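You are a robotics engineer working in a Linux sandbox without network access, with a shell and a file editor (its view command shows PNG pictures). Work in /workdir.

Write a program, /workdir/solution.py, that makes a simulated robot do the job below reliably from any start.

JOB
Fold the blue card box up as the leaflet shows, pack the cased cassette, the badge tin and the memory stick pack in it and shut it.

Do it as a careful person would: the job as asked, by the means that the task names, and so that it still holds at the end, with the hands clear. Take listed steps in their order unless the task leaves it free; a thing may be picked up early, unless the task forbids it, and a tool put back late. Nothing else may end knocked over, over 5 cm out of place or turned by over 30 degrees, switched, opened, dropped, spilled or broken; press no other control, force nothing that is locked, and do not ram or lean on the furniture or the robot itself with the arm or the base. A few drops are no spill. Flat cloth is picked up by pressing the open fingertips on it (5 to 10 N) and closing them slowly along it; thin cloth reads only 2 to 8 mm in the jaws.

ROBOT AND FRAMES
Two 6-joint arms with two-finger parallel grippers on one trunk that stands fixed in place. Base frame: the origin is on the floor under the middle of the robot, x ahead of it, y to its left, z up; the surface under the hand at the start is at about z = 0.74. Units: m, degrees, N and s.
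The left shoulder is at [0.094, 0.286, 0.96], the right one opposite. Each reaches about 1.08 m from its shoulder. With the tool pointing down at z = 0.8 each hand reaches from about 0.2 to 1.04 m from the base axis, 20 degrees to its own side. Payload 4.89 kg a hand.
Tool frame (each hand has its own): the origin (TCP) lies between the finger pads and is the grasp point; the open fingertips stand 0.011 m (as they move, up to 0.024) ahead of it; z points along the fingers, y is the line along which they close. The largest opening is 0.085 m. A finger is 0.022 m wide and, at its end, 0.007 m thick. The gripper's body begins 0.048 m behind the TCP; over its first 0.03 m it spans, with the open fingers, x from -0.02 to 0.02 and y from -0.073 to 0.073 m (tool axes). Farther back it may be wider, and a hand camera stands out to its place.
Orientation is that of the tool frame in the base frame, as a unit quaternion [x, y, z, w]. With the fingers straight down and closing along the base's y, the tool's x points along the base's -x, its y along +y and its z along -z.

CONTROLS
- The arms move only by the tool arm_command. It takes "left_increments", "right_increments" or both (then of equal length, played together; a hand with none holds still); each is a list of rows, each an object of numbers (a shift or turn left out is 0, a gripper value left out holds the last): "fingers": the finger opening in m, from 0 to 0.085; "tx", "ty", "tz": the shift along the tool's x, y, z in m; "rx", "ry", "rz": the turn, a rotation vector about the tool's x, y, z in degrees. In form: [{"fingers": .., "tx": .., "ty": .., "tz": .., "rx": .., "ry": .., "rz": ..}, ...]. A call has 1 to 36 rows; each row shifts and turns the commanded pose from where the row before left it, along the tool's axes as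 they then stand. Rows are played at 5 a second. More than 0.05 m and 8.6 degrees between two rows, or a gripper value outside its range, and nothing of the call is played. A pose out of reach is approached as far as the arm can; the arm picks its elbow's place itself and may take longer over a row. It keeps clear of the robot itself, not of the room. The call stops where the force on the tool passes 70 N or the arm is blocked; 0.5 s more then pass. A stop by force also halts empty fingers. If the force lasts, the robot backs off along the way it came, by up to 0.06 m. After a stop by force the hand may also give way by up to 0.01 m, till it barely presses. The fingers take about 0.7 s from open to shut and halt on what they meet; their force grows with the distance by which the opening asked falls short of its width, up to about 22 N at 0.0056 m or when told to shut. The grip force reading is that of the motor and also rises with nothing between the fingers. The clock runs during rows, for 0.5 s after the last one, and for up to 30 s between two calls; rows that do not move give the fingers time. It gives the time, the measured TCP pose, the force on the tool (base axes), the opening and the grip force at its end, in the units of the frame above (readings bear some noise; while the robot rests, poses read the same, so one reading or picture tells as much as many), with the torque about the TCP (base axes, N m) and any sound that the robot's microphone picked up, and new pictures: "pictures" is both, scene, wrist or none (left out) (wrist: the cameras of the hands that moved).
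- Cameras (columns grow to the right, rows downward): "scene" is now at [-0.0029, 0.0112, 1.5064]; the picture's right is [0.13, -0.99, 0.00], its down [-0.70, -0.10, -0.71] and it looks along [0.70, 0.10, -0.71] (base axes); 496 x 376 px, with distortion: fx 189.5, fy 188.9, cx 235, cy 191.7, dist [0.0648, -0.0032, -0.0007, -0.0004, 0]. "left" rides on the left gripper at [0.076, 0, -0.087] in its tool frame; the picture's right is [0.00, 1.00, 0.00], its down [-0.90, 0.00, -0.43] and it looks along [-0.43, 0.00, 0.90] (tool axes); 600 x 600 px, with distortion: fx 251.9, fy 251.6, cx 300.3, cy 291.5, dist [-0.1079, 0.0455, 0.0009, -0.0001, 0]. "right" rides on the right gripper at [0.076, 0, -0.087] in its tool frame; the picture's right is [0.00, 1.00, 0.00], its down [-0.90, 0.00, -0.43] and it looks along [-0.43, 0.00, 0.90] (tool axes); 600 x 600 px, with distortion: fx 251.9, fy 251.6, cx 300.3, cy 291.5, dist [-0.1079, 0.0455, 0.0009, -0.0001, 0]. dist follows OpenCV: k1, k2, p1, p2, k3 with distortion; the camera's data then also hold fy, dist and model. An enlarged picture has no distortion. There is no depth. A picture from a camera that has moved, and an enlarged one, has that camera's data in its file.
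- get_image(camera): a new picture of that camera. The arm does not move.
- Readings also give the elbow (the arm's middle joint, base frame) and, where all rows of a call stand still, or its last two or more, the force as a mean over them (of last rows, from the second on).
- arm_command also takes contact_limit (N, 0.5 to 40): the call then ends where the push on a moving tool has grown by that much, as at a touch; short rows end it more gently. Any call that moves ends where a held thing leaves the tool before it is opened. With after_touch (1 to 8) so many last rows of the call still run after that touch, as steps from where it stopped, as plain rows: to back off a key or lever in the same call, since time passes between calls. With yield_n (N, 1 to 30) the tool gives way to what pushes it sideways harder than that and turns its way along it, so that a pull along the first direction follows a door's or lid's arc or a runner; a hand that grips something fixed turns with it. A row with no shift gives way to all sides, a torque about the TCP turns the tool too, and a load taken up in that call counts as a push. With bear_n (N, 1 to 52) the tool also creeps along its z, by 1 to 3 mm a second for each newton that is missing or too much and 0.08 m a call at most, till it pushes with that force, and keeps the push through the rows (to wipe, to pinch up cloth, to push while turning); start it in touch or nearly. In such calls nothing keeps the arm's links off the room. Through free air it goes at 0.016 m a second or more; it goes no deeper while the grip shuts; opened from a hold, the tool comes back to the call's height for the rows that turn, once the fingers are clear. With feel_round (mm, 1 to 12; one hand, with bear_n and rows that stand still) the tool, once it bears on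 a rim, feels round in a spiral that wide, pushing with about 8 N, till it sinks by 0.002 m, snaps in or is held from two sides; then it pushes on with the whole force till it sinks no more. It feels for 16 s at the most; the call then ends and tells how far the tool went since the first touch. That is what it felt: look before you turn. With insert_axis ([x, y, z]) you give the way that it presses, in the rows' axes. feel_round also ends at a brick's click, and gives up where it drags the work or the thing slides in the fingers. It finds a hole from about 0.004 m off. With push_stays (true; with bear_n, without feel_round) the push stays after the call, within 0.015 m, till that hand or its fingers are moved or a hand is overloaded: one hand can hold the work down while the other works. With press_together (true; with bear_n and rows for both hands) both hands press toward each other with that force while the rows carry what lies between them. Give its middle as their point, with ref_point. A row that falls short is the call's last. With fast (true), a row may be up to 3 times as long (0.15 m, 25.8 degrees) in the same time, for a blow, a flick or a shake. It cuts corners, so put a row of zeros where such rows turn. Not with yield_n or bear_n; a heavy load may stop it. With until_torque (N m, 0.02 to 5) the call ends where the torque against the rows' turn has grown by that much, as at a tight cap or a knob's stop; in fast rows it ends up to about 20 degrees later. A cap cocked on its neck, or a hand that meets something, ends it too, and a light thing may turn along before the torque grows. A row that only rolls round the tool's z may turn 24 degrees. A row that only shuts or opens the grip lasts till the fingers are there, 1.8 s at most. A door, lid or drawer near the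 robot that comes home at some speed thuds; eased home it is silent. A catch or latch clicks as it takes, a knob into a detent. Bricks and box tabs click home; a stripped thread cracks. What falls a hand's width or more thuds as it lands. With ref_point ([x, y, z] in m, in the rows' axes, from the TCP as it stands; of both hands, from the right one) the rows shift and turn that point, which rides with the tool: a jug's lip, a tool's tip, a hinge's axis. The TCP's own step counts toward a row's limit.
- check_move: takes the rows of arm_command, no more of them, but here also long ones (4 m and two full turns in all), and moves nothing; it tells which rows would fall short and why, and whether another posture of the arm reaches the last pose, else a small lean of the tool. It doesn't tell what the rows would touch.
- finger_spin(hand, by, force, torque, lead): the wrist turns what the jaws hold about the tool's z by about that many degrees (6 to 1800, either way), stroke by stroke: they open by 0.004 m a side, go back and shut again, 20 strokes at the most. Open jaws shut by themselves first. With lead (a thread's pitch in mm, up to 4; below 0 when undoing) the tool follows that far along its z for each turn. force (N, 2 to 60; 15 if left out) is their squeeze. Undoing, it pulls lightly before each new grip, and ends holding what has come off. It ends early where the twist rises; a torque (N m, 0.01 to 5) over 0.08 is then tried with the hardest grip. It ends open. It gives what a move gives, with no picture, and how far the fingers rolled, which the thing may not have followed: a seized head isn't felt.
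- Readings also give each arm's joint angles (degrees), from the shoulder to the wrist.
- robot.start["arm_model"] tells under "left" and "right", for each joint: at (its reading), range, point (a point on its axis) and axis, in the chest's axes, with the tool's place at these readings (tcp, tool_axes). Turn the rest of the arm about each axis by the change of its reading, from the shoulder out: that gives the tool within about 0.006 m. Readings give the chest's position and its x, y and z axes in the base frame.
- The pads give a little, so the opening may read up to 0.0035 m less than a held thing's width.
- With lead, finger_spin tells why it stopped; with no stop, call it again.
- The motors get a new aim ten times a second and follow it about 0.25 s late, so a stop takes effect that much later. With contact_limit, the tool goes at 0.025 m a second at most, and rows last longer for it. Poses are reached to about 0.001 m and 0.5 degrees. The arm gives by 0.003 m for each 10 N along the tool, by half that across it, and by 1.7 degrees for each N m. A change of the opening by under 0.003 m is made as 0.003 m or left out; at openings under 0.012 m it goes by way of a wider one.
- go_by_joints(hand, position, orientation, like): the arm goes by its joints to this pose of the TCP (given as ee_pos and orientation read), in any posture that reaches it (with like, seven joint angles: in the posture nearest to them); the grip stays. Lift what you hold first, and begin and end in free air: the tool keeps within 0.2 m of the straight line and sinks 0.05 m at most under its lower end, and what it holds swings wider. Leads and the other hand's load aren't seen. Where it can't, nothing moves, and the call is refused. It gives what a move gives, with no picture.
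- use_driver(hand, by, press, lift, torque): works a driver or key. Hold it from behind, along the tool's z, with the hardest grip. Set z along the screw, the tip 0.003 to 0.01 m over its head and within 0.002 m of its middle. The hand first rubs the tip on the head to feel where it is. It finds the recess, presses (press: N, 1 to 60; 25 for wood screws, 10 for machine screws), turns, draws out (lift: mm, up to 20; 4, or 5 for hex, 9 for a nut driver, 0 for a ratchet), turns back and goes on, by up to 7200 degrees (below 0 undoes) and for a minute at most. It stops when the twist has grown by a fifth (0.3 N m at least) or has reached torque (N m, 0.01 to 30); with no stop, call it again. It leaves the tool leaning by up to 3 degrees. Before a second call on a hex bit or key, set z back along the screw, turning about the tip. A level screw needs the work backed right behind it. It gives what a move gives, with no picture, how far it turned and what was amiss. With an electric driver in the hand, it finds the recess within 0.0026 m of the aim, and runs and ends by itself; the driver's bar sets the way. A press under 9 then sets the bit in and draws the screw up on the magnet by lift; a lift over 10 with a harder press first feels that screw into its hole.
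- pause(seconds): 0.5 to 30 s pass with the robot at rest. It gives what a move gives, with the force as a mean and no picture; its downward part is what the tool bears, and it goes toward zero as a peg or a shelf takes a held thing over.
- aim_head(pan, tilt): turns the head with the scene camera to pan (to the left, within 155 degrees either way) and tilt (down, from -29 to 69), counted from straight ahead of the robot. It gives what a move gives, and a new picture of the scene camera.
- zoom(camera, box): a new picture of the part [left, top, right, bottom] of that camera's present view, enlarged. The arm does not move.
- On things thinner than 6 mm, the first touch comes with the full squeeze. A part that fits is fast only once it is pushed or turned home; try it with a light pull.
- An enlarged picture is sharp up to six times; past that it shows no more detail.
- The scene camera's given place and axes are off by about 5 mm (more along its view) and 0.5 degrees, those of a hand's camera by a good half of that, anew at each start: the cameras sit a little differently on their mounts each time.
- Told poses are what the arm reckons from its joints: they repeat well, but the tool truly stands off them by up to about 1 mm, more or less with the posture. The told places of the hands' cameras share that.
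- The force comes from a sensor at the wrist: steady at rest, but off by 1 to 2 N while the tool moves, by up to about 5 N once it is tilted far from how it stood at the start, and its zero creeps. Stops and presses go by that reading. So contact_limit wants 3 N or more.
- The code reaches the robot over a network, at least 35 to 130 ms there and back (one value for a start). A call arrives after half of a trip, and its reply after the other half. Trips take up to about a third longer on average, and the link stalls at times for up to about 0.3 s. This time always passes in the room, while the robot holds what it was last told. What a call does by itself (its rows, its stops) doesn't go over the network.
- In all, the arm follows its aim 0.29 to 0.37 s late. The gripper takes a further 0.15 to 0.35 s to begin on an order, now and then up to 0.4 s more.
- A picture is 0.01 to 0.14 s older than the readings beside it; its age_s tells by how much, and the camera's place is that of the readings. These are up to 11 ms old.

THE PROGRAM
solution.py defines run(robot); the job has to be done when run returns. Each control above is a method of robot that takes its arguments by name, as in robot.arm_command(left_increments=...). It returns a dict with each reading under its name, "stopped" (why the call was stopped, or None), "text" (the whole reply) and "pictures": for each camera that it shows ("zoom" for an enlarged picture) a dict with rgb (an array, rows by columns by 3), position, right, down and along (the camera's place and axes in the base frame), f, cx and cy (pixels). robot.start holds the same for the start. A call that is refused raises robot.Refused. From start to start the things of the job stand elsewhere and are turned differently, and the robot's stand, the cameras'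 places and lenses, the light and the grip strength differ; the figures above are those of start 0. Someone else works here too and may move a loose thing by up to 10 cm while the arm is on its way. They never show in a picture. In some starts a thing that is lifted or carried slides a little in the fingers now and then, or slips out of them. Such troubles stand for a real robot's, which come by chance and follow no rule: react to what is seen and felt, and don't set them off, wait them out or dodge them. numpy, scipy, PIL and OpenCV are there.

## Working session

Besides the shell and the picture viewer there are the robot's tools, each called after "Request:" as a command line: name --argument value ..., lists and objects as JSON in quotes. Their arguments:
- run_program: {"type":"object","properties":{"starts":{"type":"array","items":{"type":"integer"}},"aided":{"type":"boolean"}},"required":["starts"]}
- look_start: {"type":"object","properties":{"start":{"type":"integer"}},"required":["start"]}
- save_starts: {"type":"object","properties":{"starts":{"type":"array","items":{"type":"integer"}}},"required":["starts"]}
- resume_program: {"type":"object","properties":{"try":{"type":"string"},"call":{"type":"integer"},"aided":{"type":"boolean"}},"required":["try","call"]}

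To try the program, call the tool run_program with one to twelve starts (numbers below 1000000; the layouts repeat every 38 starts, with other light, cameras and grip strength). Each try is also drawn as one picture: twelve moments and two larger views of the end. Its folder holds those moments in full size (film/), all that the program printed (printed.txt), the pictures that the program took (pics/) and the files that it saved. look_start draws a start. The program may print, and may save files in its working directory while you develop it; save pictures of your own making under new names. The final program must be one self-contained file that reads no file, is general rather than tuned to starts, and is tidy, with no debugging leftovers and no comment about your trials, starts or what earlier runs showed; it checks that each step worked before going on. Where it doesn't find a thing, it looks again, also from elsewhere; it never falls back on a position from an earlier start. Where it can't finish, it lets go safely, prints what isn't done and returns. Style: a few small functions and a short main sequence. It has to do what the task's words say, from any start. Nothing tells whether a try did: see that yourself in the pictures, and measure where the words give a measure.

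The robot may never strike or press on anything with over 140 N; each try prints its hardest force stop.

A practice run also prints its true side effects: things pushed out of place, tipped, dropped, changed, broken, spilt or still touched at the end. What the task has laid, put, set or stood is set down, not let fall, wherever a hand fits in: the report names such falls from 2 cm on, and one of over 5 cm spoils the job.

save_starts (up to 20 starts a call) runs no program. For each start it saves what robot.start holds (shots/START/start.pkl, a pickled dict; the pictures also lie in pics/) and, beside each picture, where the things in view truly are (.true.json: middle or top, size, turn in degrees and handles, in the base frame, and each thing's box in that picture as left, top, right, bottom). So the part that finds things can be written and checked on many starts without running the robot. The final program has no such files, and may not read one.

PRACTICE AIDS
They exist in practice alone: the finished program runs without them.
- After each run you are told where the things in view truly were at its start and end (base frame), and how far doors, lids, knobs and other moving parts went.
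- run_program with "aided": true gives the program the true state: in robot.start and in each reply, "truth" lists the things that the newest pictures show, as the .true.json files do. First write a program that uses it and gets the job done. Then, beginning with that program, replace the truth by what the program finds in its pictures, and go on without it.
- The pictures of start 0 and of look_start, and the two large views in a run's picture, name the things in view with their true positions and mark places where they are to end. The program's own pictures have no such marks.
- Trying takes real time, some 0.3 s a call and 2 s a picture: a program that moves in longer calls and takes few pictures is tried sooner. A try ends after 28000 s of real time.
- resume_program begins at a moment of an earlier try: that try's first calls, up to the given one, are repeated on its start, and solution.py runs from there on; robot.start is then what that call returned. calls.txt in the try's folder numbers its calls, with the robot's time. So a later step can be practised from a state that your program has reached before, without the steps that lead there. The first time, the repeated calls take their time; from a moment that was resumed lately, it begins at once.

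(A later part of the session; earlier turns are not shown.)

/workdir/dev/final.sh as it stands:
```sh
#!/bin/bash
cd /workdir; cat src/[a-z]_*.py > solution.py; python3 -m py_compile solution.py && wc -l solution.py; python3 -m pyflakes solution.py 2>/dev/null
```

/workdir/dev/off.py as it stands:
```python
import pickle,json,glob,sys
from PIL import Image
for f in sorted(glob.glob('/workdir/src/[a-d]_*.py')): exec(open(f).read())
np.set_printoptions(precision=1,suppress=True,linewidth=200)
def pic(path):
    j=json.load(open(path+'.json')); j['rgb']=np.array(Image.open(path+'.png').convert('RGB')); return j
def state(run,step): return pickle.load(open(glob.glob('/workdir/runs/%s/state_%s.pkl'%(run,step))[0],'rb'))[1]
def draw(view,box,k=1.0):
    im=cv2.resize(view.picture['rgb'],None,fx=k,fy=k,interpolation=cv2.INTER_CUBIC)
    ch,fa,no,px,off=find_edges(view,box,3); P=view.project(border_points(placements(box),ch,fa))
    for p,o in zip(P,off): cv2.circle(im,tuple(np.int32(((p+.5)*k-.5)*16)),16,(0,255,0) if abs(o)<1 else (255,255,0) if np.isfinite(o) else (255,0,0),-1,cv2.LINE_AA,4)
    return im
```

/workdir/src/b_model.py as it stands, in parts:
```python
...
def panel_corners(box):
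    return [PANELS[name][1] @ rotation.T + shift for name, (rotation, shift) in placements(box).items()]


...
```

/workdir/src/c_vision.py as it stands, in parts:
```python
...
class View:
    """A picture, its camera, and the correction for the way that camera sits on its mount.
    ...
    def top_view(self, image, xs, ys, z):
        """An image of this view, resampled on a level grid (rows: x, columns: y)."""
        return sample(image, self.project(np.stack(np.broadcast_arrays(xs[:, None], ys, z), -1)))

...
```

```bash
cd /workdir; cat src/e_things.py src/j_pack.py; cat dev/mk.py dev/hooks.py dev/exp_shirt.py dev/lg.sh
```

```text
# ------------------------------------------------------------------ carrying the loose things

LOW = 30                         # things are carried this high over the table


def holding(thing):
    """Gives the function that tells the hand's pose for the thing's underside at a place and yaw,
    rolled to its left."""
    away = thing.place - shoulder(thing.place)
    lean = np.clip((np.linalg.norm(away) - 850) / 4, 0, 20) * (unit(away) @ turn(Z, thing.yaw) @ X)
    height = max(thing.size[2] - 16, 4) + FINGER * abs(sin(lean))

    def pose(place, yaw, lift=0, opening=None, roll=0):
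        position, rotation, _ = Frame(0 * Z, yaw).tip(0, 0, height, attitude(-90, lean, 180), 0, thing.size[1])
        rolled = turn(turn(Z, yaw) @ X, -roll)
        return Pose(place + rolled @ position + Z * (lift + thing.size[1] / 2 * sin(roll)), rolled @ rotation, opening)
    return pose


def is_held(arms, thing):
    return abs(arms.opening(LEFT) - thing.size[1] + 1) < 4


def draw_out(bench, thing):
    """Draw a thing that the fingers cannot get round into the open, with the fingertips on its top."""
    bench.stand_off()
    points = np.vstack([bench.clutter(0.45), border_points(placements(bench.box), slice(None), 0 * IS_CUT)[:, :2]])
    offsets = (points - thing.place[:2] - [thing.size[2] / 2, 0]) @ turn(Z, thing.yaw)[:2, :2]
    others = points[(np.abs(offsets) > np.array(thing.size[:2]) / 2 + 12).any(1)]
    spots = [thing.place + 40 * turn(Z, angle) @ X for angle in range(0, 360, 15)]
    spot = min((spot for spot in spots if spot[0] > min(bench.edge + 60, thing.place[0])),
               key=lambda spot: np.exp(-((others - spot[:2]) ** 2).sum(1) / 60 ** 2).sum())
    top = Frame(thing.place, thing.yaw).tip(0, 0, thing.size[2], attitude(-90), 8)
    bench.arms.move({LEFT: raised(top, 100)})
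    bench.arms.press(LEFT, top, 10)
    bench.arms.move({LEFT: Pose(bench.arms.aim[LEFT].position + spot - thing.place)}, step=10, limit=20)


def pick_up(bench, thing):
    """Take a thing across its width and lift it a little. Gives False, with an empty hand, if that fails."""
    arms, pose = bench.arms, holding(thing)
    opening = min(thing.size[1] + 18, WIDE)
    arms.move({LEFT: pose(thing.place, thing.yaw, 90 - thing.size[2] / 2, opening)})
    if arms.move({LEFT: pose(thing.place, thing.yaw)}, step=5, limit=7):
        again = bench.seen_from_above(thing.name, thing.place)
        if again and np.linalg.norm(again.place - thing.place) < 6:
            draw_out(bench, again)
        return False
    arms.grip(LEFT, 0)
    if is_held(arms, thing):
        lost = arms.move({LEFT: pose(thing.place, thing.yaw, LOW)}, step=10, carrying=True)
        if not lost and is_held(arms, thing):
            return True
        arms.move({LEFT: pose(thing.place, thing.yaw)}, step=3, limit=5)
    arms.grip(LEFT, opening)
    return False


def carry(bench, name, path):
    """Move the held thing along a path; False if it leaves the fingers."""
    arms, width = bench.arms, bench.arms.opening(LEFT)
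    if arms.move({LEFT: path}, step=25, twist=6, carrying=True) or arms.opening(LEFT) < width - 5:
        bench.last_seen[name] = bench.spot(*arms.fingertip(LEFT)[:2])
        return False
    return True


def set_down(bench, thing, pose):
    """Lower the held thing until it stands on something, and let go."""
    bench.arms.move({LEFT: raised(pose, 16)}, step=5, limit=5)
    bench.arms.move({LEFT: raised(pose, -4)}, step=1.5, limit=4)
    bench.arms.grip(LEFT, thing.size[1] + 10)
    bench.last_seen[thing.name] = bench.spot(*pose.position[:2])
    bench.rise()


def free_spot(bench, clutter, least_y, wanted_y):
    """A place along the table's front edge with room for a thing and the fingers."""
    spots = [np.array([bench.edge + x, y]) for x in (70, 80, 90) for y in np.arange(least_y, 700, 10)]
    spots = [spot for spot in spots if np.linalg.norm((clutter - spot) / [70, 60], axis=1).min(initial=9) > 1]
    if not spots:
        raise Trouble('there is no room to put a thing aside')
    return bench.spot(*min(spots, key=lambda spot: abs(spot[1] - wanted_y) + spot[0] / 10))


def put_aside(bench, thing, spot):
    pose = holding(thing)
    if pick_up(bench, thing) and carry(bench, thing.name, [
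            pose(bench.spot(spot[0], thing.place[1]), 0, LOW), pose(spot, 0, LOW)]):
        set_down(bench, thing, pose(spot, 0))


# ------------------------------------------------------------------ packing

BERTHS = {CASSETTE: (43, 6, 90), TIN: (-41, 34, 90), PACK: (-41, -25, 0)}     # u, v and yaw in the box


def put_in(bench, thing):
    """Carry a thing over the wall and lay it in its berth. A standing cassette is leaned over and let down."""
    arms, frame, pose = bench.arms, bench.frame, holding(thing)
    u, v, yaw = BERTHS[thing.name]
    roll = 58 if thing.size[2] > RIM else 0
    berth, yaw = frame.point(80 if roll else u, v, CARD), frame.yaw + yaw
    if not pick_up(bench, thing):
        return
    near = berth + unit(thing.place - berth) * min(np.linalg.norm(thing.place - berth), 230)
    if carry(bench, thing.name, [pose(near, thing.yaw, LOW), pose(near, thing.yaw, RIM + 15),
                                 pose(berth, yaw, RIM + 15, roll=roll)]):
        arms.move({LEFT: pose(berth, yaw, 14, roll=roll)}, step=5, limit=6)
        arms.move({LEFT: pose(berth, yaw, -3, roll=roll)}, step=1.5, limit=4)
        down = arms.aim[LEFT]
        if roll:
            arms.move({LEFT: [raised(down, lift)._replace(opening=opening) for opening, lift in
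                              ((30, 1), (45, 1), (60, 2), (72, 3), (WIDE, 5)) for _ in range(3)]})
            arms.move({LEFT: down._replace(position=down.position + 5 * Z - 7 * frame.axes[:, 0])}, step=3)
        else:
            arms.grip(LEFT, thing.size[1] + 9)
        bench.last_seen[thing.name] = frame.point(u, v, CARD)
    bench.rise()


def is_packed(bench, thing):
    """Does the thing lie low and within the walls?"""
    corners = bench.frame.local(thing.place + thing_solid(thing.name, thing.size) @ turn(Z, thing.yaw).T)
    return thing.size[2] < 40 and (np.abs(corners[:, :2] - [0, 3]) < [95, 73]).all()


def pack(bench, name):
    for _ in range(7):
        thing = bench.seen_from_above(name, bench.last_seen[name]) or bench.locate(name)
        if is_packed(bench, thing):
            return
        put_in(bench, thing)
        bench.look()
    raise Trouble('the %s could not be laid in the box' % name)


def pack_things(bench):
    """pack the cassette, the tin and the memory stick pack"""
    for name in 2 * list(BERTHS):                # the second round finds them all still in
        pack(bench, name)
import sys,glob,pickle,base64
# mk.py step1,step2,... [runno]   (with runno: resume before step1)
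ALL='survey make_room free_blank bring_blank fold_sides fold_ears crease_inner_wall fold_front fold_back fold_lid_flaps pack_things shut_lid'.split()
a=sys.argv[1]
if ':' in a:
    i,j=a.split(':'); todo=ALL[ALL.index(i) if i else 0:ALL.index(j)+1 if j else None]
    if j and j!=ALL[-1]: nxt=ALL[ALL.index(j)+1]; todo=todo+[nxt+'?']
else: todo=a.split(',')
src=''.join(open(f).read() for f in sorted(glob.glob('/workdir/src/[a-y]_*.py')))
n,st=0,''
if len(sys.argv)>2:
    r,_,s=sys.argv[2].partition('_'); d=glob.glob('/workdir/runs/%03d_start%s'%(int(r),s or '*'))[0]
    n,S=pickle.load(open(d+'/state_%s.pkl'%(sys.argv[3] if len(sys.argv)>3 else todo[0]),'rb')); st=base64.b64encode(pickle.dumps(S)).decode(); print('resume',d.split('/')[-1],'call',n)
extra=''
if todo[-1].endswith('?'):
    todo[-1]=todo[-1][:-1]; extra='\ndef %s(b): pass\n'%todo[-1]
import os
ex=open('/workdir/dev/exp.py').read() if os.environ.get('EXP') else ''
open('/workdir/solution.py','w').write(src+'\nCALL0=%d\nSTATE=%r\nTODO=%r\n'%(n,st,todo)+open('/workdir/dev/hooks.py').read()+ex+extra)

# ---- dev only
import sys, pickle, base64, time, functools
np.set_printoptions(precision=1, suppress=True, linewidth=200)
SHORT=lambda n:''.join(w[0] for w in n.split()) if ' ' in n else n
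class Spy:
    def __init__(s,robot): s.r=robot; s.start=robot.start; s.Refused=robot.Refused; s.n=CALL0; s.T={}; s.t=0
    def __getattr__(s,k):
        def call(**kw):
            r=getattr(s.r,k)(**kw); s.n+=1; s.t=r.get('time_s',s.t)
            if 'truth' in r and r.get('pictures'): s.T={t['name']:t for t in r['truth']}
            if r.get('stopped') and 'as much as was asked' not in r['stopped']: log('  STOP',r['stopped'][:90])
            for l in r['text'].split('\n'):
                if l.startswith('heard'): log('  ',l)
                elif k=='arm_command' and not r.get('stopped') and l.strip() and not l.startswith(('left_','right_','time_s','chest','head pan','stops so','left joints','right joints','stopped','truth')): log('  NOTE',l[:200])
            return r
        return call
LOG=open('log.txt','w'); FULL=open('full.txt','w'); G={}
def log(*a):
    for f in (LOG,FULL): print(G['spy'].n if G else '',*a,file=f,flush=True)
def state(tag=''):
    b=G['bench']; f=lambda v:','.join('%.0f'%x for x in v); F=b.frame
    return tag+' '+' '.join('%s[%s]F[%s]w%.0f'%(NAME[h][0].upper(),f(F.local(b.arms.fingertip(h))),f(b.arms.force(h)@F.axes),b.arms.opening(h)) for h in NAME)
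def truth_line(b):
    T=G['spy'].T; t=T.get('blue card box'); x=b.box
    s='%.1f,%.1f,%.1f'%(x['x'],x['y'],x['yaw'])
    if t: s+=' T(%d,%d,%d,%d)'%(round(t['centre'][0]*1000),round(t['centre'][1]*1000),t['yaw'],t['tilt'])
    for n in PANELS:
        u=T.get('blue card box '+n.replace('wing','lid wing').replace('flap','lid flap')); tv=u['now'] if u else None
        if n in G.get('cr',()) or (tv is not None and abs(tv-x[n])>4): s+=' %s=%.0f'%(SHORT(n),x[n])+('/%.0f'%tv if tv is not None else '')
    return s
def peek(tag):
    b=G['bench']; b.close_up(panel_corners(b.box),50); T=G['spy'].T; t=T.get('blue card box')
    log(state(tag),'|',t and '%d,%d,%d,%d'%(round(t['centre'][0]*1000),round(t['centre'][1]*1000),t['yaw'],t['tilt']),*['%s=%.0f'%(SHORT(n[14:]),u['now']) for n,u in sorted(T.items()) if n.startswith('blue card box ') and 'now' in u and (not G.get('show') or SHORT(n[14:]) in G['show'])])
def wrap(owner,name,after):
    fn=owner[name] if isinstance(owner,dict) else getattr(owner,name)
    @functools.wraps(fn)
    def w(*a,**k):
        r=fn(*a,**k); after(r,*a,**k); return r
    owner.__setitem__(name,w) if isinstance(owner,dict) else setattr(owner,name,w)
def _ag(r,*a,**k): G['ag']=r
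wrap(globals(),'agreement',_ag)
_meas=Bench.measure; _cu=Bench.close_up
def _cu2(b,*a): G['view']=_cu(b,*a); return G['view']
Bench.close_up=_cu2
def _meas2(b,cr,reaches):
    before=dict(b.box); r=_meas(b,cr,reaches)
    if cr or not r: pickle.dump((G['view'].picture,dict(b.mounts),before,cr,reaches,G['spy'].T),open('m%03d.pkl'%G['spy'].n,'wb'))
    return r
Bench.measure=_meas2
def _m(r,b,cr,*a): G['cr']=cr; log('look' if r else 'LOOK FAILED','%.2f'%(G['ag'][0]/max(G['ag'][1],1)),truth_line(b))
wrap(Bench,'measure',_m)
wrap(Bench,'calibrate',lambda r,b:log('calibrated',truth_line(b),b.mounts['scene'],b.mounts['left'],'z %.1f'%b.box['z']))
wrap(Bench,'find_edge',lambda r,b:log('edge',b.edge))
def _s(r,b,name,place,*a):
    t=G['spy'].T.get(name); log('above',name[:5],r and '%.2f %s %s %.0f'%(r.score,r.size,r.place[:2],r.yaw),'T',t and (np.array(t['centre'])*1000,t['yaw'],t['tilt']),'' if r else place)
wrap(Bench,'seen_from_above',_s)
wrap(Arms,'move',lambda r,a,*x,**k:print(G['spy'].n,state(sys._getframe(2).f_code.co_name+':%d'%sys._getframe(2).f_lineno),r or '',file=FULL,flush=True))
wrap(globals(),'pick_up',lambda r,b,t,*a:log('pick',r,'w%.1f'%b.arms.opening(LEFT)))
def run(robot):
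    import traceback
    G['spy']=spy=Spy(robot); G['bench']=b=Bench(spy)
    steps=[globals()[n] for n in TODO]
    if STATE:
        S=pickle.loads(base64.b64decode(STATE)); pic=S.pop('pic'); b.arms.aim=S.pop('aim'); b.arms.aim={h:Pose(*p) for h,p in b.arms.aim.items()}; b.slack=PLACE; b.__dict__.update(S); b.scene=View({**pic,'rgb':np.zeros((376,496,3),np.uint8)},'scene',b.mounts)
    for st in steps:
        log('==',st.__name__,'t=%.0f'%spy.t)
        if b.scene: pickle.dump((spy.n,{**{k:v for k,v in b.__dict__.items() if k not in('robot','arms','scene')},'pic':{k:v for k,v in b.scene.picture.items() if k!='rgb'},'aim':{h:tuple(p) for h,p in b.arms.aim.items()}}),open('state_%s.pkl'%st.__name__,'wb'))
        try: st(b)
        except Exception as e:
            log('FAILED',traceback.format_exc()[-700:]); print('FAILED in',st.__name__,repr(e)); return
    log('done t=%.0f'%spy.t)
def stop(b): pass
def shirt(b):
    b.close_up([b.spot(550,-750),b.spot(900,-250)],10); t=G['spy'].T.get('teal t-shirt'); x=G['spy'].T.get('blue card box')
    log('shirt',t and (np.array(t['centre'])*1000,np.array(t['own_corners']+[t['neck']])[:,:2].ravel()*1000),x and (x['centre'],x['yaw']))
def free_blank(bench):
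    arms=bench.arms
    bench.look(); bench.stand_off()
    points = np.array([bench.spot(x, y) for x, y in bench.clutter()])
    covered = points[np.any([within(name, bench.frame.local(points)) for name in PANELS], 0)]
    tip=covered[covered[:,1]>covered[:,1].max()-25].mean(0); log(len(covered),tip)
    corner = Frame(tip, -90)
    held=attitude(90,10,0)
    pinch = corner.tip(8, 0, CARD + 1, held, 70, 0)
    hold=Frame(bench.frame.point(0,70),-90).tip(0,0,CARD+FINGER*sin(20),attitude(-90,20,180),WIDE)
    arms.move({RIGHT: [raised(pinch, 120), raised(pinch, 45)],LEFT:raised(hold,60)})
    arms.press(LEFT,hold,35)
    arms.move({RIGHT: raised(pinch,-3)}, step=5)
    arms.grip(RIGHT, 0); log(state('pinched')); shirt(bench)
    for u in range(20,161,20):
        r=arms.move({RIGHT: corner.tip(u, 0, min(6+u/3,30), held)}, step=3)
        log(state('pull%d'%u))
        if np.linalg.norm(arms.force(RIGHT))>40: break
        if u%40==0: shirt(bench)
    arms.lift(LEFT,800)
    drag(bench,Y*150,0); log(state('dragged')); shirt(bench)
    arms.move({RIGHT: [corner.tip(0,0,30,held),corner.tip(0,0,12,held)]},step=8); arms.grip(RIGHT,WIDE); bench.rise(); shirt(bench)
#!/bin/bash
# lg.sh [run_start] [file]
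if [ -z "$1" ] || [ "$1" = last ]; then n=$(ls /workdir/runs | tail -1 | cut -c1-3); ds=$(ls -d /workdir/runs/${n}_*); else ds=$(ls -d /workdir/runs/$(printf %03d ${1%%_*})_start$( [[ $1 == *_* ]] && echo ${1##*_} || echo '*')); fi
for d in $ds; do echo "### $(basename $d)"; cat $d/${2:-log}.txt; done
```

```bash
cd /workdir; cp -r src src_bak_ctx; dev/final.sh; cat src/g_fold.py src/h_front.py
```

```text
1419 solution.py


# ------------------------------------------------------------------ folding the tray

def pinch_side(bench, z, lean):
    """Take the right side wall between the right hand's fingers; False if it is not there."""
    arms, tilt = bench.arms, bench.box['base']
    arms.move({RIGHT: [wall_pose(bench.frame, tilt, 110, lean, 40), wall_pose(bench.frame, tilt, z, lean, 40)]})
    arms.grip(RIGHT, 0)
    if not 1 < arms.opening(RIGHT) < 8:
        arms.grip(RIGHT, 40)
        return False
    return True


def wall_pose(frame, tilt, z, lean, opening=None):
    """The right hand astride the right side wall, z above the tray's floor, with the tray tilted."""
    back, up = -10 - 76.5, z - CARD / 2
    return frame.tip(97, 76.5 + back * cos(tilt) + up * sin(tilt), CARD / 2 - back * sin(tilt) + up * cos(tilt),
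                     attitude(0, lean - tilt, 270), opening, 0)


def slide(bench, x, y):
    """Bring the box to x, y, square to the table, by its right side wall."""
    goal = bench.square(x, y)
    for _ in range(4):
        if np.linalg.norm((bench.frame.origin - goal.origin) / [2, 6, 1]) < 1 and abs(bench.box['yaw'] + 90) < 1:
            return
        if pinch_side(bench, 14, 0):
            bench.arms.move({RIGHT: wall_pose(goal, 0, 14, 0)}, step=15, twist=5)
            bench.arms.grip(RIGHT, 40)
            bench.box.update(x=x, y=y, yaw=-90.0)
        bench.look()
    raise Trouble('the box could not be slid into place')


def bend(bench, name, goal, over, wait, stroke, also=()):
    """Repeat a folding stroke, each time farther, until the crease rests at its goal."""
    for _ in range(4):
        stroke(over, wait)
        bench.box[name] = goal + 2.0
        bench.look(name, *also)
        if bench.box[name] >= goal:
            return
        if bench.box[name] > goal / 2:
            over, wait = min(over + (goal + 2 - bench.box[name]) / 0.6, max(over, 170)), wait + 3
    if bench.box[name] < goal - 10:
        raise Trouble('the %s springs back to %.0f degrees' % (name, bench.box[name]))


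def raise_panel(bench, name, worker, length, radius, holder_lean=20, force=24):
    """The stroke for a panel that lies flat on the table: one hand holds the card down behind its crease,
    the other lifts the free edge by friction, gets under it and bends it over."""
    arms, holder = bench.arms, -worker
    outline, away = PANELS[name][1], -NORMALS[name][0]

    def stroke(over, wait):
        middle = outline[:2].mean(0) if 'wing' not in name else [outline[0, 0], 207, 0]
        crease = Frame(bench.frame.point(*middle[:2]), bench.box['yaw'] + np.degrees(np.arctan2(away[1], away[0])))
        hold = crease.tip(-128, 0, CARD + FINGER * sin(holder_lean), attitude(-90, holder_lean, 180), WIDE)

        def upright(u, z):
            return crease.tip(u + FINGER, 0, z, attitude(90))

        def leaning(u, z):
            return crease.tip(u + 10.6, 0, z - 2.8, attitude(90, 15, 0))

        def on_face(angle, at, below=0):
            return leaning(at * cos(angle) + 1.5 * sin(angle) - below * sin(15),
                           1.5 + at * sin(angle) - 1.5 * cos(angle) - below * cos(15))

        arms.move({worker: upright(length + 11, 90), holder: raised(hold, 85)})
        arms.press(holder, hold, 38)
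        if bench.box[name] < 15:
            arms.move({worker: upright(length + 11, 6)})
            arms.move({worker: upright(length + 11, -1.5)}, step=3)
            arms.push(worker, upright(length, -1.5), -crease.axes[:, 0], force)
            overdrive = (arms.pose(worker).position - arms.aim[worker].position) @ crease.axes[:, 0]
            arms.move({worker: [upright((length - overdrive) * cos(a), (length - overdrive) * sin(a))
                                for a in range(7, 58, 7)]})
            arms.move({worker: [upright((length + 3) * cos(50), length * sin(50)),
                                upright(length + 8, 0.73 * length)]}, step=5)
        arms.move({worker: leaning(length + 5, 7)}, step=10)
        arms.move({worker: [on_face(a, length, length - radius) for a in range(22, 76, 6)]
                   + [on_face(a, radius) for a in np.linspace(78, over, 10)]})
        arms.wait(wait)
        arms.move({worker: [on_face(a, radius) for a in np.linspace(over, 70, 8)] + [leaning(30, 90)]})
        arms.move({holder: raised(hold, 6)}, step=5)
    return stroke


def fold_sides(bench):
    """fold the side walls up"""
    for hand in (RIGHT, LEFT):
        side = NAME[hand] + ' side'
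        bend(bench, side, 83, 151, 12, raise_panel(bench, side, hand, 45.5, 35),
             (NAME[hand] + ' front ear', NAME[hand] + ' back ear'))
        slide(bench, bench.edge + SIDES_BACK, working_y(bench))


def turn_ear(bench, hand, end):
    """The stroke that turns an ear of a raised side inward; then it nudges the side upright again."""
    arms = bench.arms

    def stroke(over, wait):
        frame, outward_azimuth = bench.frame, 90 - 90 * hand
        held = attitude(90 * hand, 5, outward_azimuth)
        hold = frame.tip(-40 * hand, 0, CARD + FINGER * sin(20), attitude(-90 * hand, 20, outward_azimuth + 180), WIDE)

        def on_ear(angle, z=20):
            normal = np.array([cos(angle), sin(angle)])
            u, v = ([99 - 34 * sin(angle), 73.5 + 34 * cos(angle)] + 1.5 * normal
                    + np.clip(3 * normal, -1, 1) * [10.5, 11])
            return frame.tip(hand * u, end * v, z, held)

        arms.move({hand: on_ear(-35, 90), -hand: raised(hold, 85)})
        arms.press(-hand, hold, 25)
        arms.move({hand: [on_ear(-35)] + [on_ear(a) for a in np.linspace(-35, over, 22)]})
        arms.wait(wait)
        arms.move({hand: [on_ear(a) for a in np.linspace(over, 65, 8)] + [on_ear(65, 70)]
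                   + [frame.tip(122 * hand, 0, z, held) for z in (70, 30)]})
        arms.move({hand: [frame.tip(u * hand, 0, 30, held) for u in (106, 122)]}, step=4)
        arms.move({-hand: raised(hold, 6)}, step=5)
    return stroke


def fold_ears(bench):
    """turn the four ears in"""
    for hand in (RIGHT, LEFT):
        for end, ear in ((-1, ' front ear'), (1, ' back ear')):
            bend(bench, NAME[hand] + ear, 84, 160, 5, turn_ear(bench, hand, end), [NAME[hand] + ' side'])


FRONT_BACK = 105                 # the base's middle behind the table's edge while the front is folded
FRONT, INNER = -76.5, -128.3     # v of the front wall's crease, and of the inner wall's while that lies flat


def poking(frame, u, v, z, lean):
    """The shut left fingers leaning toward the robot, with the far corner of their tip at u, v, z."""
    return frame.tip(u, v - 6.5 * cos(lean), z - 6.5 * sin(lean), attitude(-90, lean, 270))


def under_panel(frame, u, crease, radius, angle, lean, beyond=0):
    """The left fingers on the outside of a panel that juts over the table's edge, their tip `beyond` that point."""
    return poking(frame, u, crease - radius * cos(angle) - 1.5 * sin(angle) + beyond * sin(lean),
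                  1.5 + radius * sin(angle) - 1.5 * cos(angle) - beyond * cos(lean), lean)


def holding_floor(frame, hand, v):
    """Shut fingers on the tray's floor, leaning out of the other hand's way."""
    return frame.tip(15 * hand, v, 7, attitude(90 * hand, 22, 90 - 30 * hand))


def crease_inner_wall(bench):
    """crease the inner wall so that it will roll in"""
    arms = bench.arms

    def stroke(over, wait):
        frame, early = bench.frame, bench.box['inner wall'] < 35
        over = min(over, 94 if early else 165)
        hold = frame.tip(40, -116, CARD, attitude(180)) if early else holding_floor(frame, RIGHT, -20)

        def on_face(angle):
            return under_panel(frame, -40, INNER, np.interp(angle, [80, 105, 150], [33, 27, 30]), angle,
                               20 if early else 15)

        arms.move({LEFT: poking(frame, -40, -195, 110, 35), RIGHT: raised(hold, 90)})
        arms.move({LEFT: [poking(frame, -40, v, -35, 35) for v in (-195, -158)]})
        arms.press(RIGHT, hold, 35)
        arms.move({LEFT: [under_panel(frame, -40, INNER, 46, a, 35 - a / 4, 26 - a / 5) for a in range(0, 61, 10)]
                   + [on_face(a) for a in np.linspace(70, over, 10)]}, step=5)
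        arms.wait(wait)
        arms.move({LEFT: [on_face(a) for a in np.linspace(over, 70, 6)] + [poking(frame, -40, -185, 30, 20)]})
        arms.move({RIGHT: raised(hold, 6)}, step=5)

    slide(bench, bench.edge + SIDES_BACK, working_y(bench))
    bend(bench, 'inner wall', 38, 94, 3, stroke)
    bend(bench, 'inner wall', 76, 160, 6, stroke)


def raise_front(bench):
    """The stroke that lifts the front wall from under its overhang."""
    arms = bench.arms

    def stroke(over, wait):
        frame, over = bench.frame, min(over, 95)
        hold = holding_floor(frame, RIGHT, 55)
        arms.move({LEFT: poking(frame, 0, -170, 110, 35), RIGHT: raised(hold, 85)})
        arms.move({LEFT: [poking(frame, 0, -170, 10, 35), poking(frame, 0, -140, -13, 35)]})
        arms.press(RIGHT, hold, 35)
        arms.move({LEFT: [under_panel(frame, 0, FRONT, 52, a, 35 - a / 5, 18) for a in range(0, 61, 10)]
                   + [under_panel(frame, 0, FRONT, 35, a, 20) for a in np.linspace(70, over, 4)]}, step=5)
        arms.wait(wait)
        arms.move({LEFT: [under_panel(frame, 0, FRONT, 35, a, 20) for a in (80, 65, 50, 40)]
                   + [poking(frame, 0, -140, 30, 20)]})
        arms.move({RIGHT: raised(hold, 6)}, step=5)
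    return stroke


def roll_in(bench, hand):
    """One hand stands the front wall up and pinches the inner wall down; the other presses the tabs home."""
    arms, frame = bench.arms, bench.frame

    def jaws(v, z, opening, lean):
        return frame.tip(15 * hand, v + opening / 2 * cos(lean), z + opening / 2 * sin(lean),
                         attitude(90 * hand, lean, 270), opening)

    def on_inner_wall(slope):
        lean = np.interp(slope, [20, 75], [25, 0])
        v = np.interp(slope, [50, 90], [-75, -70.5]) + 37 * cos(slope) + 1.5 * sin(slope)
        z = np.interp(slope, [50, 90], [52.5, 49]) - 37 * sin(slope) + 1.5 * cos(slope)
        opening = (v + 77.5) / cos(lean)
        return jaws(-77.5, z - opening * sin(lean), opening, lean)

    hold = holding_floor(frame, -hand, 55)
    ridge = frame.tip(-65 * hand, -73, 55, attitude(-90 * hand, 30, 90 + 90 * hand))
    arms.move({hand: jaws(-125, 90, 80, 25), -hand: raised(hold, 85)})
    arms.press(-hand, hold, 35)
    arms.move({hand: jaws(-120, 25, 80, 25)}, step=20)
    arms.move({hand: [jaws(-100, 25, 80, 25), jaws(-77.5, 36, 70, 25)]}, step=5)
    arms.move({hand: [jaws(-77.5, 38, 55, 25), jaws(-77.5, 38, 44, 25)]
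               + [on_inner_wall(slope) for slope in range(0, 81, 5) for _ in range(2)]
               + [on_inner_wall(90)._replace(opening=0)] * 4}, step=3, twist=3)
    arms.move({-hand: raised(hold, 25)}, step=10)
    arms.move({-hand: [frame.tip(-60 * hand, 40, 90, attitude(-90 * hand, 30, 90 + 90 * hand)), raised(ridge, 22)]})
    arms.press(-hand, ridge, 45)
    arms.grip(hand, 35)
    arms.lift(hand, frame.origin[2] + 110)
    arms.move({-hand: raised(ridge, 10)}, step=5)


def press_ridge(bench):
    """Press the wall top level above both tabs."""
    for u in (-45, 45):
        ridge = bench.frame.tip(u, -70, RIM + 1, attitude(0))
        bench.arms.move({RIGHT: raised(ridge, 30)})
        bench.arms.press(RIGHT, ridge, 52)
        bench.arms.move({RIGHT: raised(ridge, 15)}, step=5)


def fold_front(bench):
    """fold the front wall up and roll it over until its tabs click home"""
    slide(bench, bench.edge + FRONT_BACK, working_y(bench))
    bend(bench, 'front wall', 42, 93, 5, raise_front(bench))
    bench.arms.heard = ''
    for hand in (LEFT, RIGHT, LEFT, RIGHT):
        roll_in(bench, hand)
        bench.box.update(dict.fromkeys(carried_by('front wall') + carried_by('left side')
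                                       + carried_by('right side'), 90.0))
        bench.look('front wall')
        if bench.box['front wall'] > 80:
            press_ridge(bench)
            if bench.arms.heard.count('click') >= 2:
                return bench.look()
    if bench.box['front wall'] < 80:
        raise Trouble("the inner wall's tabs do not hold")
```

Request:
run_program --starts '[2]'

```text
start 2: the program ran to its end; ended at 1034 s after 474 calls; force stops 0; side effects: none; picture: runs/051_start2/film.png
truly, at the start (base frame, m): blue card box middle [0.694, -0.08, 0.741], turned -110.0 degrees; cased cassette middle [0.768, 0.123, 0.775], turned 5.0 degrees; blue card box inside top [0.696, -0.081, 0.743], turned -110.0 degrees; badge tin middle [0.582, 0.15, 0.749], turned -16.0 degrees; memory stick pack middle [0.81, 0.238, 0.748], turned 88.0 degrees; blue card box right front ear middle [0.557, -0.157, 0.741], turned to -0.0 degrees (shut 90.0, open 0.0); blue card box right side middle [0.653, -0.192, 0.742], turned to 0.0 degrees (shut 90.0, open 0.0); blue card box front wall middle [0.601, -0.046, 0.741], turned to 0.0 degrees (shut 90.0, open 0.0); blue card box wall top middle [0.577, -0.037, 0.741], turned to 0.0 degrees (shut 90.0, open 0.0); blue card box inner wall middle [0.553, -0.028, 0.741], turned to 0.0 degrees (shut 90.0, open 0.0); blue card box right back ear middle [0.745, -0.226, 0.742], turned to 0.0 degrees (shut 90.0, open 0.0); tape echo mix knob middle [0.65, 0.356, 0.778], turned to 135.0 degrees (shut 0.0, open 270.0); cover nut middle [0.704, 0.44, 0.855], turned -90.0 degrees; tape echo repeat knob middle [0.65, 0.398, 0.778], turned to 135.0 degrees (shut 0.0, open 270.0); head cover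 middle [0.704, 0.44, 0.827], turned -90.0 degrees; blue card box back wall middle [0.787, -0.115, 0.741], turned to -0.0 degrees (shut 90.0, open 0.0)
truly, at the end (base frame, m): blue card box middle [0.572, -0.11, 0.741], turned -94.0 degrees; cased cassette middle [0.575, -0.15, 0.751], turned -5.0 degrees; blue card box inside top [0.574, -0.11, 0.743], turned -94.0 degrees; badge tin middle [0.609, -0.07, 0.752], turned -20.0 degrees; memory stick pack middle [0.547, -0.065, 0.751], turned 85.0 degrees
truly, parts that move: blue card box right front ear turns from 90 (shut) to 0 (open) degrees: -0 at the start, -25.7 to 153.6 on the way, 89.6 at the end; blue card box right side turns from 90 (shut) to 0 (open) degrees: 0 at the start, 0 to 145.2 on the way, 89.7 at the end; blue card box front wall turns from 90 (shut) to 0 (open) degrees: 0 at the start, -0.3 to 90.7 on the way, 89.3 at the end; blue card box wall top turns from 90 (shut) to 0 (open) degrees: 0 at the start, 0 to 90.9 on the way, 88.7 at the end; blue card box inner wall turns from 90 (shut) to 0 (open) degrees: 0 at the start, 0 to 150.6 on the way, 90.3 at the end; blue card box right back ear turns from 90 (shut) to 0 (open) degrees: 0 at the start, -25.7 to 158 on the way, 90 at the end; tape echo mix knob turns from 0 (shut) to 270 (open) degrees: 135 at the start, 135 to 135 on the way, 135 at the end; tape echo repeat knob turns from 0 (shut) to 270 (open) degrees: 135 at the start, 135 to 135 on the way, 135 at the end
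Done: find the blank and the table
Done: move the things to pack out of the way
Done: lay the blank square before the robot
Done: fold the side walls up
Done: turn the four ears in
Done: crease the inner wall so that it will roll in
Done: fold the front wall up and roll it over until its tabs click home
Done: crease the back wall by tipping the tray over it
Done: fold the lid's wings and flap, and stand the tray on its floor again
Done: pack the cassette, the tin and the memory stick pack
Done: shut the lid with its wings and flap inside
```

View /workdir/runs/051_start2/film.png

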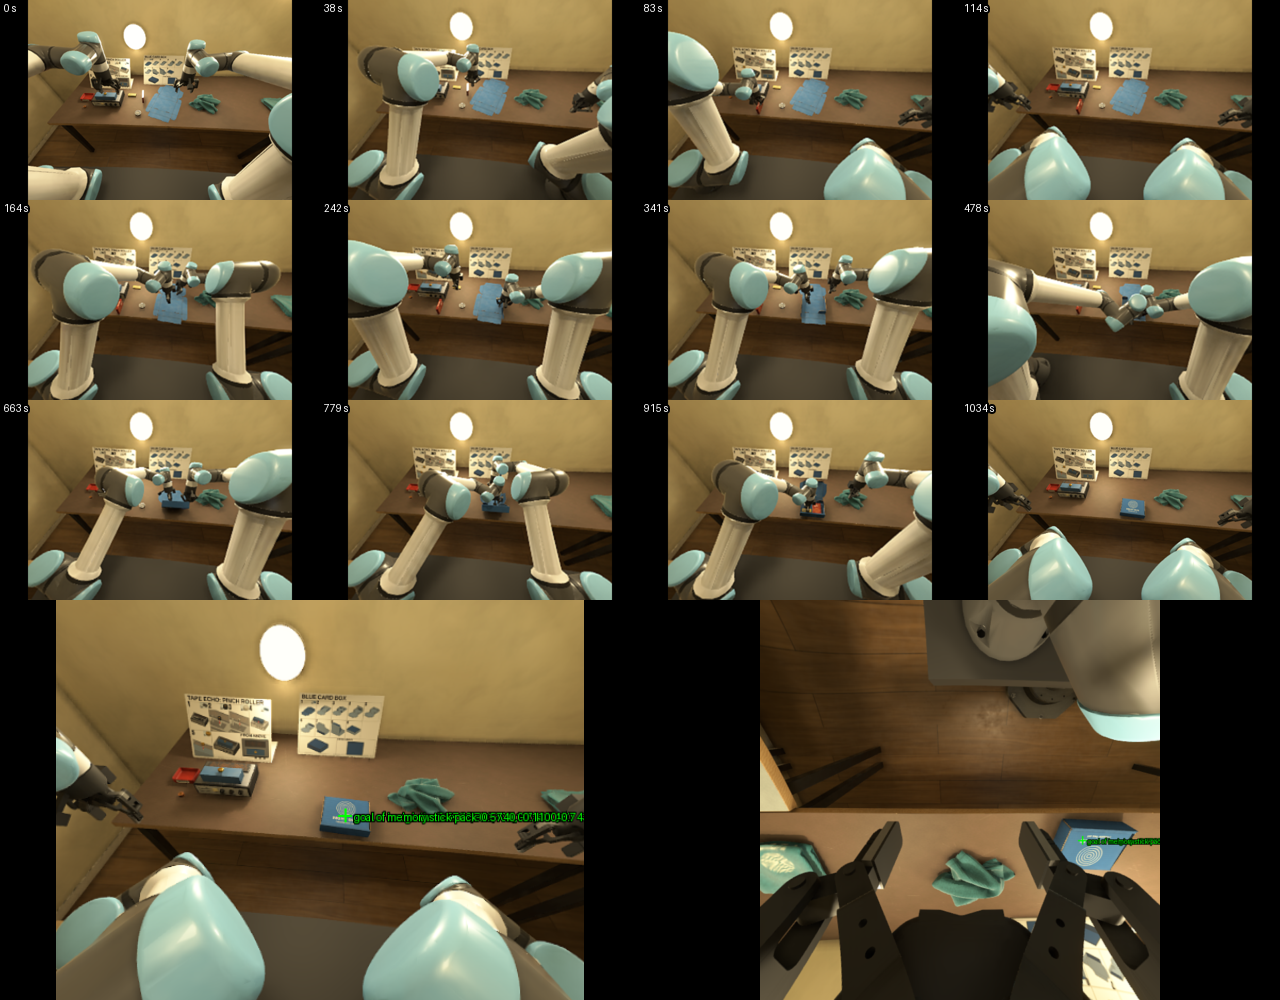

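```bash
cd /workdir; cat src/i_lid.py; ls runs | tail -30
```

```text
# ------------------------------------------------------------------ the lid

LID_X = 509                      # where the base's middle is while the lid's flaps are folded: both arms reach them
LID = 143.2                      # the lid's length


def fold_back(bench):
    """crease the back wall by tipping the tray over it"""
    arms = bench.arms

    def stroke(over, wait):
        if not pinch_side(bench, 20, 35):
            return
        frame, tilt, over = bench.square(LID_X, working_y(bench)), bench.box['base'], min(over, 94)
        hold = frame.tip(-10, 112, 8, attitude(-90, 30, 125))
        arms.move({RIGHT: wall_pose(frame, tilt, 20, 35)}, step=15)
        bench.box.update(x=LID_X, y=working_y(bench), yaw=-90.0)
        arms.move({LEFT: [frame.tip(-120, 110, 170, attitude(-90)), raised(hold, 80)]})
        arms.press(LEFT, hold, 22)
        arms.move({RIGHT: [wall_pose(frame, a, 20, 35) for a in np.linspace(tilt, over, 20)]})
        arms.wait(wait)
        arms.move({RIGHT: [wall_pose(frame, a, 20, 35) for a in np.linspace(over, 56, 7)]})
        arms.grip(RIGHT, 40)
        arms.move({RIGHT: wall_pose(frame, 56, 100, 35)})
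        arms.move({LEFT: raised(hold, 6)}, step=5)
        arms.move({LEFT: frame.tip(-60, 160, 130, attitude(-90, 30, 125))})

    bend(bench, 'base', 36, 92, 10, stroke)


def fold_lid_flaps(bench):
    """fold the lid's wings and flap, and stand the tray on its floor again"""
    for hand in (RIGHT, LEFT):
        wing = NAME[hand] + ' wing'
        bend(bench, wing, 42, 95, 1, raise_panel(bench, wing, hand, 37, 28))
    bend(bench, 'flap', 78, 142, 10, raise_panel(bench, 'flap', RIGHT, 37.8, 28, 10, 28))
    for _ in range(3):
        bench.look('base')
        if pinch_side(bench, 20, 20):
            tilt, x = bench.box['base'], max(574, bench.edge + 95)
            bench.arms.move({RIGHT: [wall_pose(bench.frame, a, 20, 20) for a in np.linspace(tilt, 0, 9)]})
            bench.arms.move({RIGHT: wall_pose(bench.square(x, working_y(bench)), 0, 20, 20)}, step=15)
            bench.arms.grip(RIGHT, 40)
            bench.box.update({'x': x, 'y': working_y(bench), 'yaw': -90.0, 'base': 0.0, 'back wall': tilt})
            return bench.look('back wall')
    raise Trouble('the tipped tray could not be taken hold of')


def lid_axes(back, lid):
    """The middle of the lid's crease, the way along the lid and its outer normal, in the box's frame."""
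    return (np.array([0, 76.5 + 45.8 * cos(back), 1.5 + 45.8 * sin(back)]),
            np.array([0, cos(back + lid), sin(back + lid)]), np.array([0, sin(back + lid), -cos(back + lid)]))


def behind_lid(frame, back, lid, u=58, clear=0):
    """The shut right fingers hanging behind the lid's end."""
    crease, along, _ = lid_axes(back, lid)
    radius = LID - 23 / along[2]
    return frame.tip(u, crease[1] + max(LID * along[1], radius * along[1]) + 11.5 + clear,
                     crease[2] + radius * along[2] - clear / 2, attitude(0, 5, 90))


def astride_lid(frame, hand, lid, out=0, up=0):
    """Open jaws across a side of the lid: one fingertip on the lid, the other pad on the wing."""
    crease, along, normal = lid_axes(90, lid)
    opening, outward_axis = 56, hand * X * sin(18) + normal * cos(18)
    z, x = -outward_axis * cos(30) - along * sin(30), along * cos(30) - outward_axis * sin(30)
    across, tips = normal * sin(18) - hand * X * cos(18), z * finger_reach(opening)
    place = np.linalg.solve([normal, across, along], [
        normal @ (crease - tips - across * opening / 2 - x * FINGER) + 1.5,
        across @ (crease + hand * X * 94.5 + normal * 0.5) + opening / 2, along @ (crease - tips) + 100])
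    return Pose(frame.point(*place + hand * X * out + normal * up),
                frame.axes @ np.column_stack([x, np.cross(z, x), z]), opening)


def raise_lid(bench):
    """Stand the back wall up and bring the lid forward, until both hands are astride it."""
    arms, frame, back, lid = bench.arms, bench.frame, bench.box['back wall'], bench.box['lid']

    def steadying(clear):
        return frame.tip(-20, -78 - clear * sin(35), 48 + clear * cos(35), attitude(0, 35, 270))

    arms.move({LEFT: steadying(60), RIGHT: frame.tip(180, 110, 190, attitude(0, 5, 90))})
    arms.move({LEFT: steadying(6), RIGHT: behind_lid(frame, back, lid, 180, 20)})
    arms.move({LEFT: steadying(-4)}, step=3)
    arms.move({RIGHT: behind_lid(frame, back, lid, 58, 20)}, step=20)
    arms.move({RIGHT: [behind_lid(frame, a, lid) for a in np.linspace(back - 5, 90, 12)]
               + [behind_lid(frame, 90, a) for a in np.linspace(lid, 40, 11)]}, step=8)
    arms.wait(3)
    arms.move({RIGHT: behind_lid(frame, 90, 30)}, step=6)
    arms.move({LEFT: steadying(40)}, step=10)
    arms.move({LEFT: [frame.tip(-170, -90, 130, attitude(0, 25, 180), 56), astride_lid(frame, LEFT, 30, 70, 30),
                      astride_lid(frame, LEFT, 30, 26, 15)]})
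    arms.move({LEFT: astride_lid(frame, LEFT, 30, 26)}, step=4)
    arms.move({RIGHT: behind_lid(frame, 90, 15)}, step=10)
    arms.move({RIGHT: [astride_lid(frame, RIGHT, 30, 40, 30), astride_lid(frame, RIGHT, 30, 26, 15)]})
    arms.move({RIGHT: astride_lid(frame, RIGHT, 30, 26)}, step=4)


def tuck_wings(bench):
    """Press the wings in and lower them between the walls; False if they catch. The right hand stays on the lid."""
    arms, frame = bench.arms, bench.frame

    def both(stages, **options):
        return arms.move({hand: [astride_lid(frame, hand, *stage) for stage in stages] for hand in NAME},
                         step=4, **options)

    both([(30, 0), (30, -5)])
    if both([(lid, -5) for lid in range(33, 55, 3)], limit=12):
        both([(30, -5), (30, 26), (30, 40, 50)])
        return False
    both([(56, 5), (60, 16), (68, 16)])
    arms.move({LEFT: [astride_lid(frame, LEFT, 68, 20, 15), astride_lid(frame, LEFT, 68, 50, 60)]}, step=20)
    return True


def tuck_flap(bench):
    """The left fingers guide the flap behind the front wall while the right hand presses the lid home."""
    arms, frame = bench.arms, bench.frame
    arms.move({LEFT: [poking(frame, -30, -130, 110, 35), poking(frame, -30, -85, 72, 35)]}, step=20)
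    arms.move({LEFT: poking(frame, -30, -64, 70, 35)}, step=3)
    jammed = arms.move({RIGHT: [astride_lid(frame, RIGHT, lid, 16) for lid in (71, 74, 77, 80)],
                        LEFT: [poking(frame, -30, -64, z, 35) for z in (66, 62, 61, 61)]}, step=4, limit=12)
    arms.move({LEFT: poking(frame, -30, -110, 90, 35)}, step=10)
    if not jammed and not arms.move({RIGHT: [astride_lid(frame, RIGHT, lid, 16) for lid in (84, 88, 92.5)]},
                                    step=4, limit=15):
        arms.wait(10)
    arms.move({RIGHT: raised(arms.aim[RIGHT], 20)}, step=4)


def shut_lid(bench):
    """shut the lid with its wings and flap inside"""
    bench.look('back wall')
    for _ in range(4):
        raise_lid(bench)
        if tuck_wings(bench):
            tuck_flap(bench)
            bench.box.update(dict.fromkeys(carried_by('back wall'), 90.0))
        bench.step_aside()
        bench.arms.wait(10)
        bench.look('back wall', 'lid')
        if min(bench.box['back wall'], bench.box['lid']) > 85:
            return
    raise Trouble('the lid does not stay shut')
035_start17
036_start13
037_start13
038_start13
039_start13
040_start13
041_start13
042_start1
042_start10
042_start8
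043_start1
044_start1
045_start0
045_start11
045_start12
045_start2
045_start4
045_start7
047_start4
048_start2
048_start41
048_start43
048_start44
048_start47
048_start52
048_start54
048_start7
049_start41
050_start41
051_start2
```

```bash
cd /workdir; ls shots; for r in 036_start13 042_start10 048_start47 048_start41 048_start43 048_start52 042_start8; do echo $r $(ls runs/$r/pics | grep -c png) $(ls runs/$r/pics | grep png | head -14 | tr '\n' ' '); done; cat dev/mont.py; cat dev/t14.py
```

```text
0
1
10
11
12
13
14
15
16
17
18
19
2
3
38
39
4
40
41
42
43
44
45
46
47
48
49
5
50
51
52
53
54
55
56
57
6
7
8
9
036_start13 73 000_left.png 000_right.png 000_scene.png 002_scene.png 003_zoom.png 005_zoom.png 013_zoom.png 016_zoom.png 018_left.png 021_left.png 023_left.png 028_zoom.png 029_zoom.png 031_zoom.png
042_start10 72 000_left.png 000_right.png 000_scene.png 002_scene.png 003_zoom.png 005_zoom.png 013_zoom.png 016_zoom.png 018_left.png 021_left.png 023_left.png 028_zoom.png 029_zoom.png 031_zoom.png
048_start47 78 000_left.png 000_right.png 000_scene.png 002_scene.png 003_zoom.png 005_zoom.png 014_zoom.png 016_zoom.png 018_left.png 021_left.png 023_left.png 027_zoom.png 029_zoom.png 031_zoom.png
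048_start41 60 000_left.png 000_right.png 000_scene.png 002_scene.png 003_zoom.png 005_zoom.png 013_zoom.png 016_zoom.png 018_left.png 021_left.png 023_left.png 028_zoom.png 029_zoom.png 031_zoom.png
048_start43 21 000_left.png 000_right.png 000_scene.png 002_scene.png 003_zoom.png 006_zoom.png 013_zoom.png 016_zoom.png 018_left.png 021_left.png 023_left.png 027_zoom.png 030_zoom.png 032_left.png
048_start52 21 000_left.png 000_right.png 000_scene.png 002_scene.png 003_zoom.png 005_zoom.png 013_zoom.png 016_zoom.png 018_left.png 021_left.png 023_left.png 028_zoom.png 030_zoom.png 033_left.png
042_start8 98 000_left.png 000_right.png 000_scene.png 002_scene.png 003_zoom.png 005_zoom.png 013_zoom.png 016_zoom.png 018_left.png 021_left.png 023_left.png 027_zoom.png 028_zoom.png 031_zoom.png
import sys,glob
from PIL import Image, ImageDraw
# mont.py run kind cols width [indices]
run=sorted(glob.glob('/workdir/runs/*'))[-1] if sys.argv[1]=='last' else glob.glob('/workdir/runs/%03d_*'%int(sys.argv[1]))[0]
fs=sorted(f for k in sys.argv[2].split(',') for f in glob.glob(run+'/pics/*_%s.png'%k))
cols=int(sys.argv[3]); w=int(sys.argv[4])
if len(sys.argv)>5:
    sel=sys.argv[5]
    fs=eval('fs[%s]'%sel) if ':' in sel else [fs[int(i)] for i in sel.split(',')]
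ims=[Image.open(f).convert('RGB') for f in fs]
ims=[i.resize((w,int(i.height*w/i.width)),Image.LANCZOS) for i in ims]
h=max(i.height for i in ims)
W=Image.new('RGB',(w*cols,h*((len(ims)+cols-1)//cols)))
for k,(i,f) in enumerate(zip(ims,fs)):
    ImageDraw.Draw(i).text((3,3),f.split('/')[-1][:-4],fill=(255,255,0))
    W.paste(i,((k%cols)*w,(k//cols)*h))
W.save('/workdir/pics/m.png'); print(run,len(fs),W.size)
exec(open('dev/off.py').read())
S=state('048_start41','make_room')
p=sorted(glob.glob('runs/050_start41/pics/*_zoom.png'))[-1]
v=View(pic(p[:-4]),'scene',S['mounts'])
b=Bench.__new__(Bench); b.__dict__.update(S); b.overview=lambda:v
C=b.clutter(); xs,ys=np.arange(500.,960),np.arange(-600.,750)
im=np.uint8(v.top_view(v.rgb,xs,ys,740)).copy()
for x,y in C: cv2.circle(im,(int(y+600),int(x-500)),1,(255,0,255),-1)
Image.fromarray(im[::-1,::-1]).save('pics/m.png')
```

```bash
cd /workdir; cat dev/off.py; cat > dev/t15.py <<'E'
exec(open('dev/off.py').read())
ims=[]
for r in '036_start13 042_start10 048_start47 048_start41 048_start43 048_start52 042_start8 045_start7'.split():
    p='runs/%s/pics/005_zoom'%r
    import os
    if not os.path.exists(p+'.png'): p='runs/%s/pics/006_zoom'%r
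    p='runs/%s/pics/003_zoom'%r
    im=Image.open(p+'.png').convert('RGB'); print(r,im.size)
    ims.append(im)
w,h=ims[0].size
W=Image.new('RGB',(w*2,h*4))
for k,i in enumerate(ims): W.paste(i,((k%2)*w,(k//2)*h))
W.save('pics/m.png')
E
python3 dev/t15.py
```

```text
import pickle,json,glob,sys
from PIL import Image
for f in sorted(glob.glob('/workdir/src/[a-d]_*.py')): exec(open(f).read())
np.set_printoptions(precision=1,suppress=True,linewidth=200)
def pic(path):
    j=json.load(open(path+'.json')); j['rgb']=np.array(Image.open(path+'.png').convert('RGB')); return j
def state(run,step): return pickle.load(open(glob.glob('/workdir/runs/%s/state_%s.pkl'%(run,step))[0],'rb'))[1]
def draw(view,box,k=1.0):
    im=cv2.resize(view.picture['rgb'],None,fx=k,fy=k,interpolation=cv2.INTER_CUBIC)
    ch,fa,no,px,off=find_edges(view,box,3); P=view.project(border_points(placements(box),ch,fa))
    for p,o in zip(P,off): cv2.circle(im,tuple(np.int32(((p+.5)*k-.5)*16)),16,(0,255,0) if abs(o)<1 else (255,255,0) if np.isfinite(o) else (255,0,0),-1,cv2.LINE_AA,4)
    return im
036_start13 (496, 375)
042_start10 (496, 375)
048_start47 (496, 375)
048_start41 (496, 375)
048_start43 (496, 375)
048_start52 (496, 375)
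042_start8 (496, 375)
045_start7 (496, 375)
```

```bash
cd /workdir; cat > dev/t15.py <<'E'
exec(open('dev/off.py').read())
ims=[]
for r in '036_start13 042_start10 048_start47 048_start41 048_start43 048_start52'.split():
    S=state(r,'make_room')
    v=View(pic('runs/%s/pics/016_zoom'%r),'scene',S['mounts'])
    b=S['box']; print(r,b['x'],b['y'],b['yaw'],S['edge'],S['right_limit'])
    xs,ys=np.arange(480.,920,1),np.arange(-620.,-20,1)
    v=View(pic(sorted(glob.glob('runs/%s/pics/02[89]_zoom.png'%r)+glob.glob('runs/%s/pics/03[01]_zoom.png'%r))[-1][:-4]),'scene',S['mounts'])
    v=View(pic('runs/%s/pics/003_zoom'%r),'scene',S['mounts'])
    im=np.uint8(v.top_view(v.picture['rgb'],xs,ys,742)).copy()
    for P in panel_corners(b): cv2.polylines(im,[np.int32(np.c_[P[:,1]-ys[0],P[:,0]-xs[0]])],True,(255,255,0),1)
    ims.append(Image.fromarray(im[::-1,::-1]))
w,h=ims[0].size
W=Image.new('RGB',(w*2,h*3))
for k,i in enumerate(ims): W.paste(i,((k%2)*w,(k//2)*h))
W.save('pics/m.png')
E
python3 dev/t15.py
```

```text
036_start13 710.7600064096512 -218.11616330435902 -191.493948201821 471.0 -430.0
042_start10 643.765921627721 -154.39010660247615 -171.4033916719554 420.0 -435.0
048_start47 644.9679319946702 -172.22145955484652 -198.37718170268394 419.0 -380.0
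048_start41 731.3303592389943 -173.37100106311613 -199.15600090224535 519.0 -425.0Traceback (most recent call last):
  File "/workdir/dev/t15.py", line 4, in <module>
    S=state(r,'make_room')
  File "<string>", line 7, in state
IndexError: list index out of range
```

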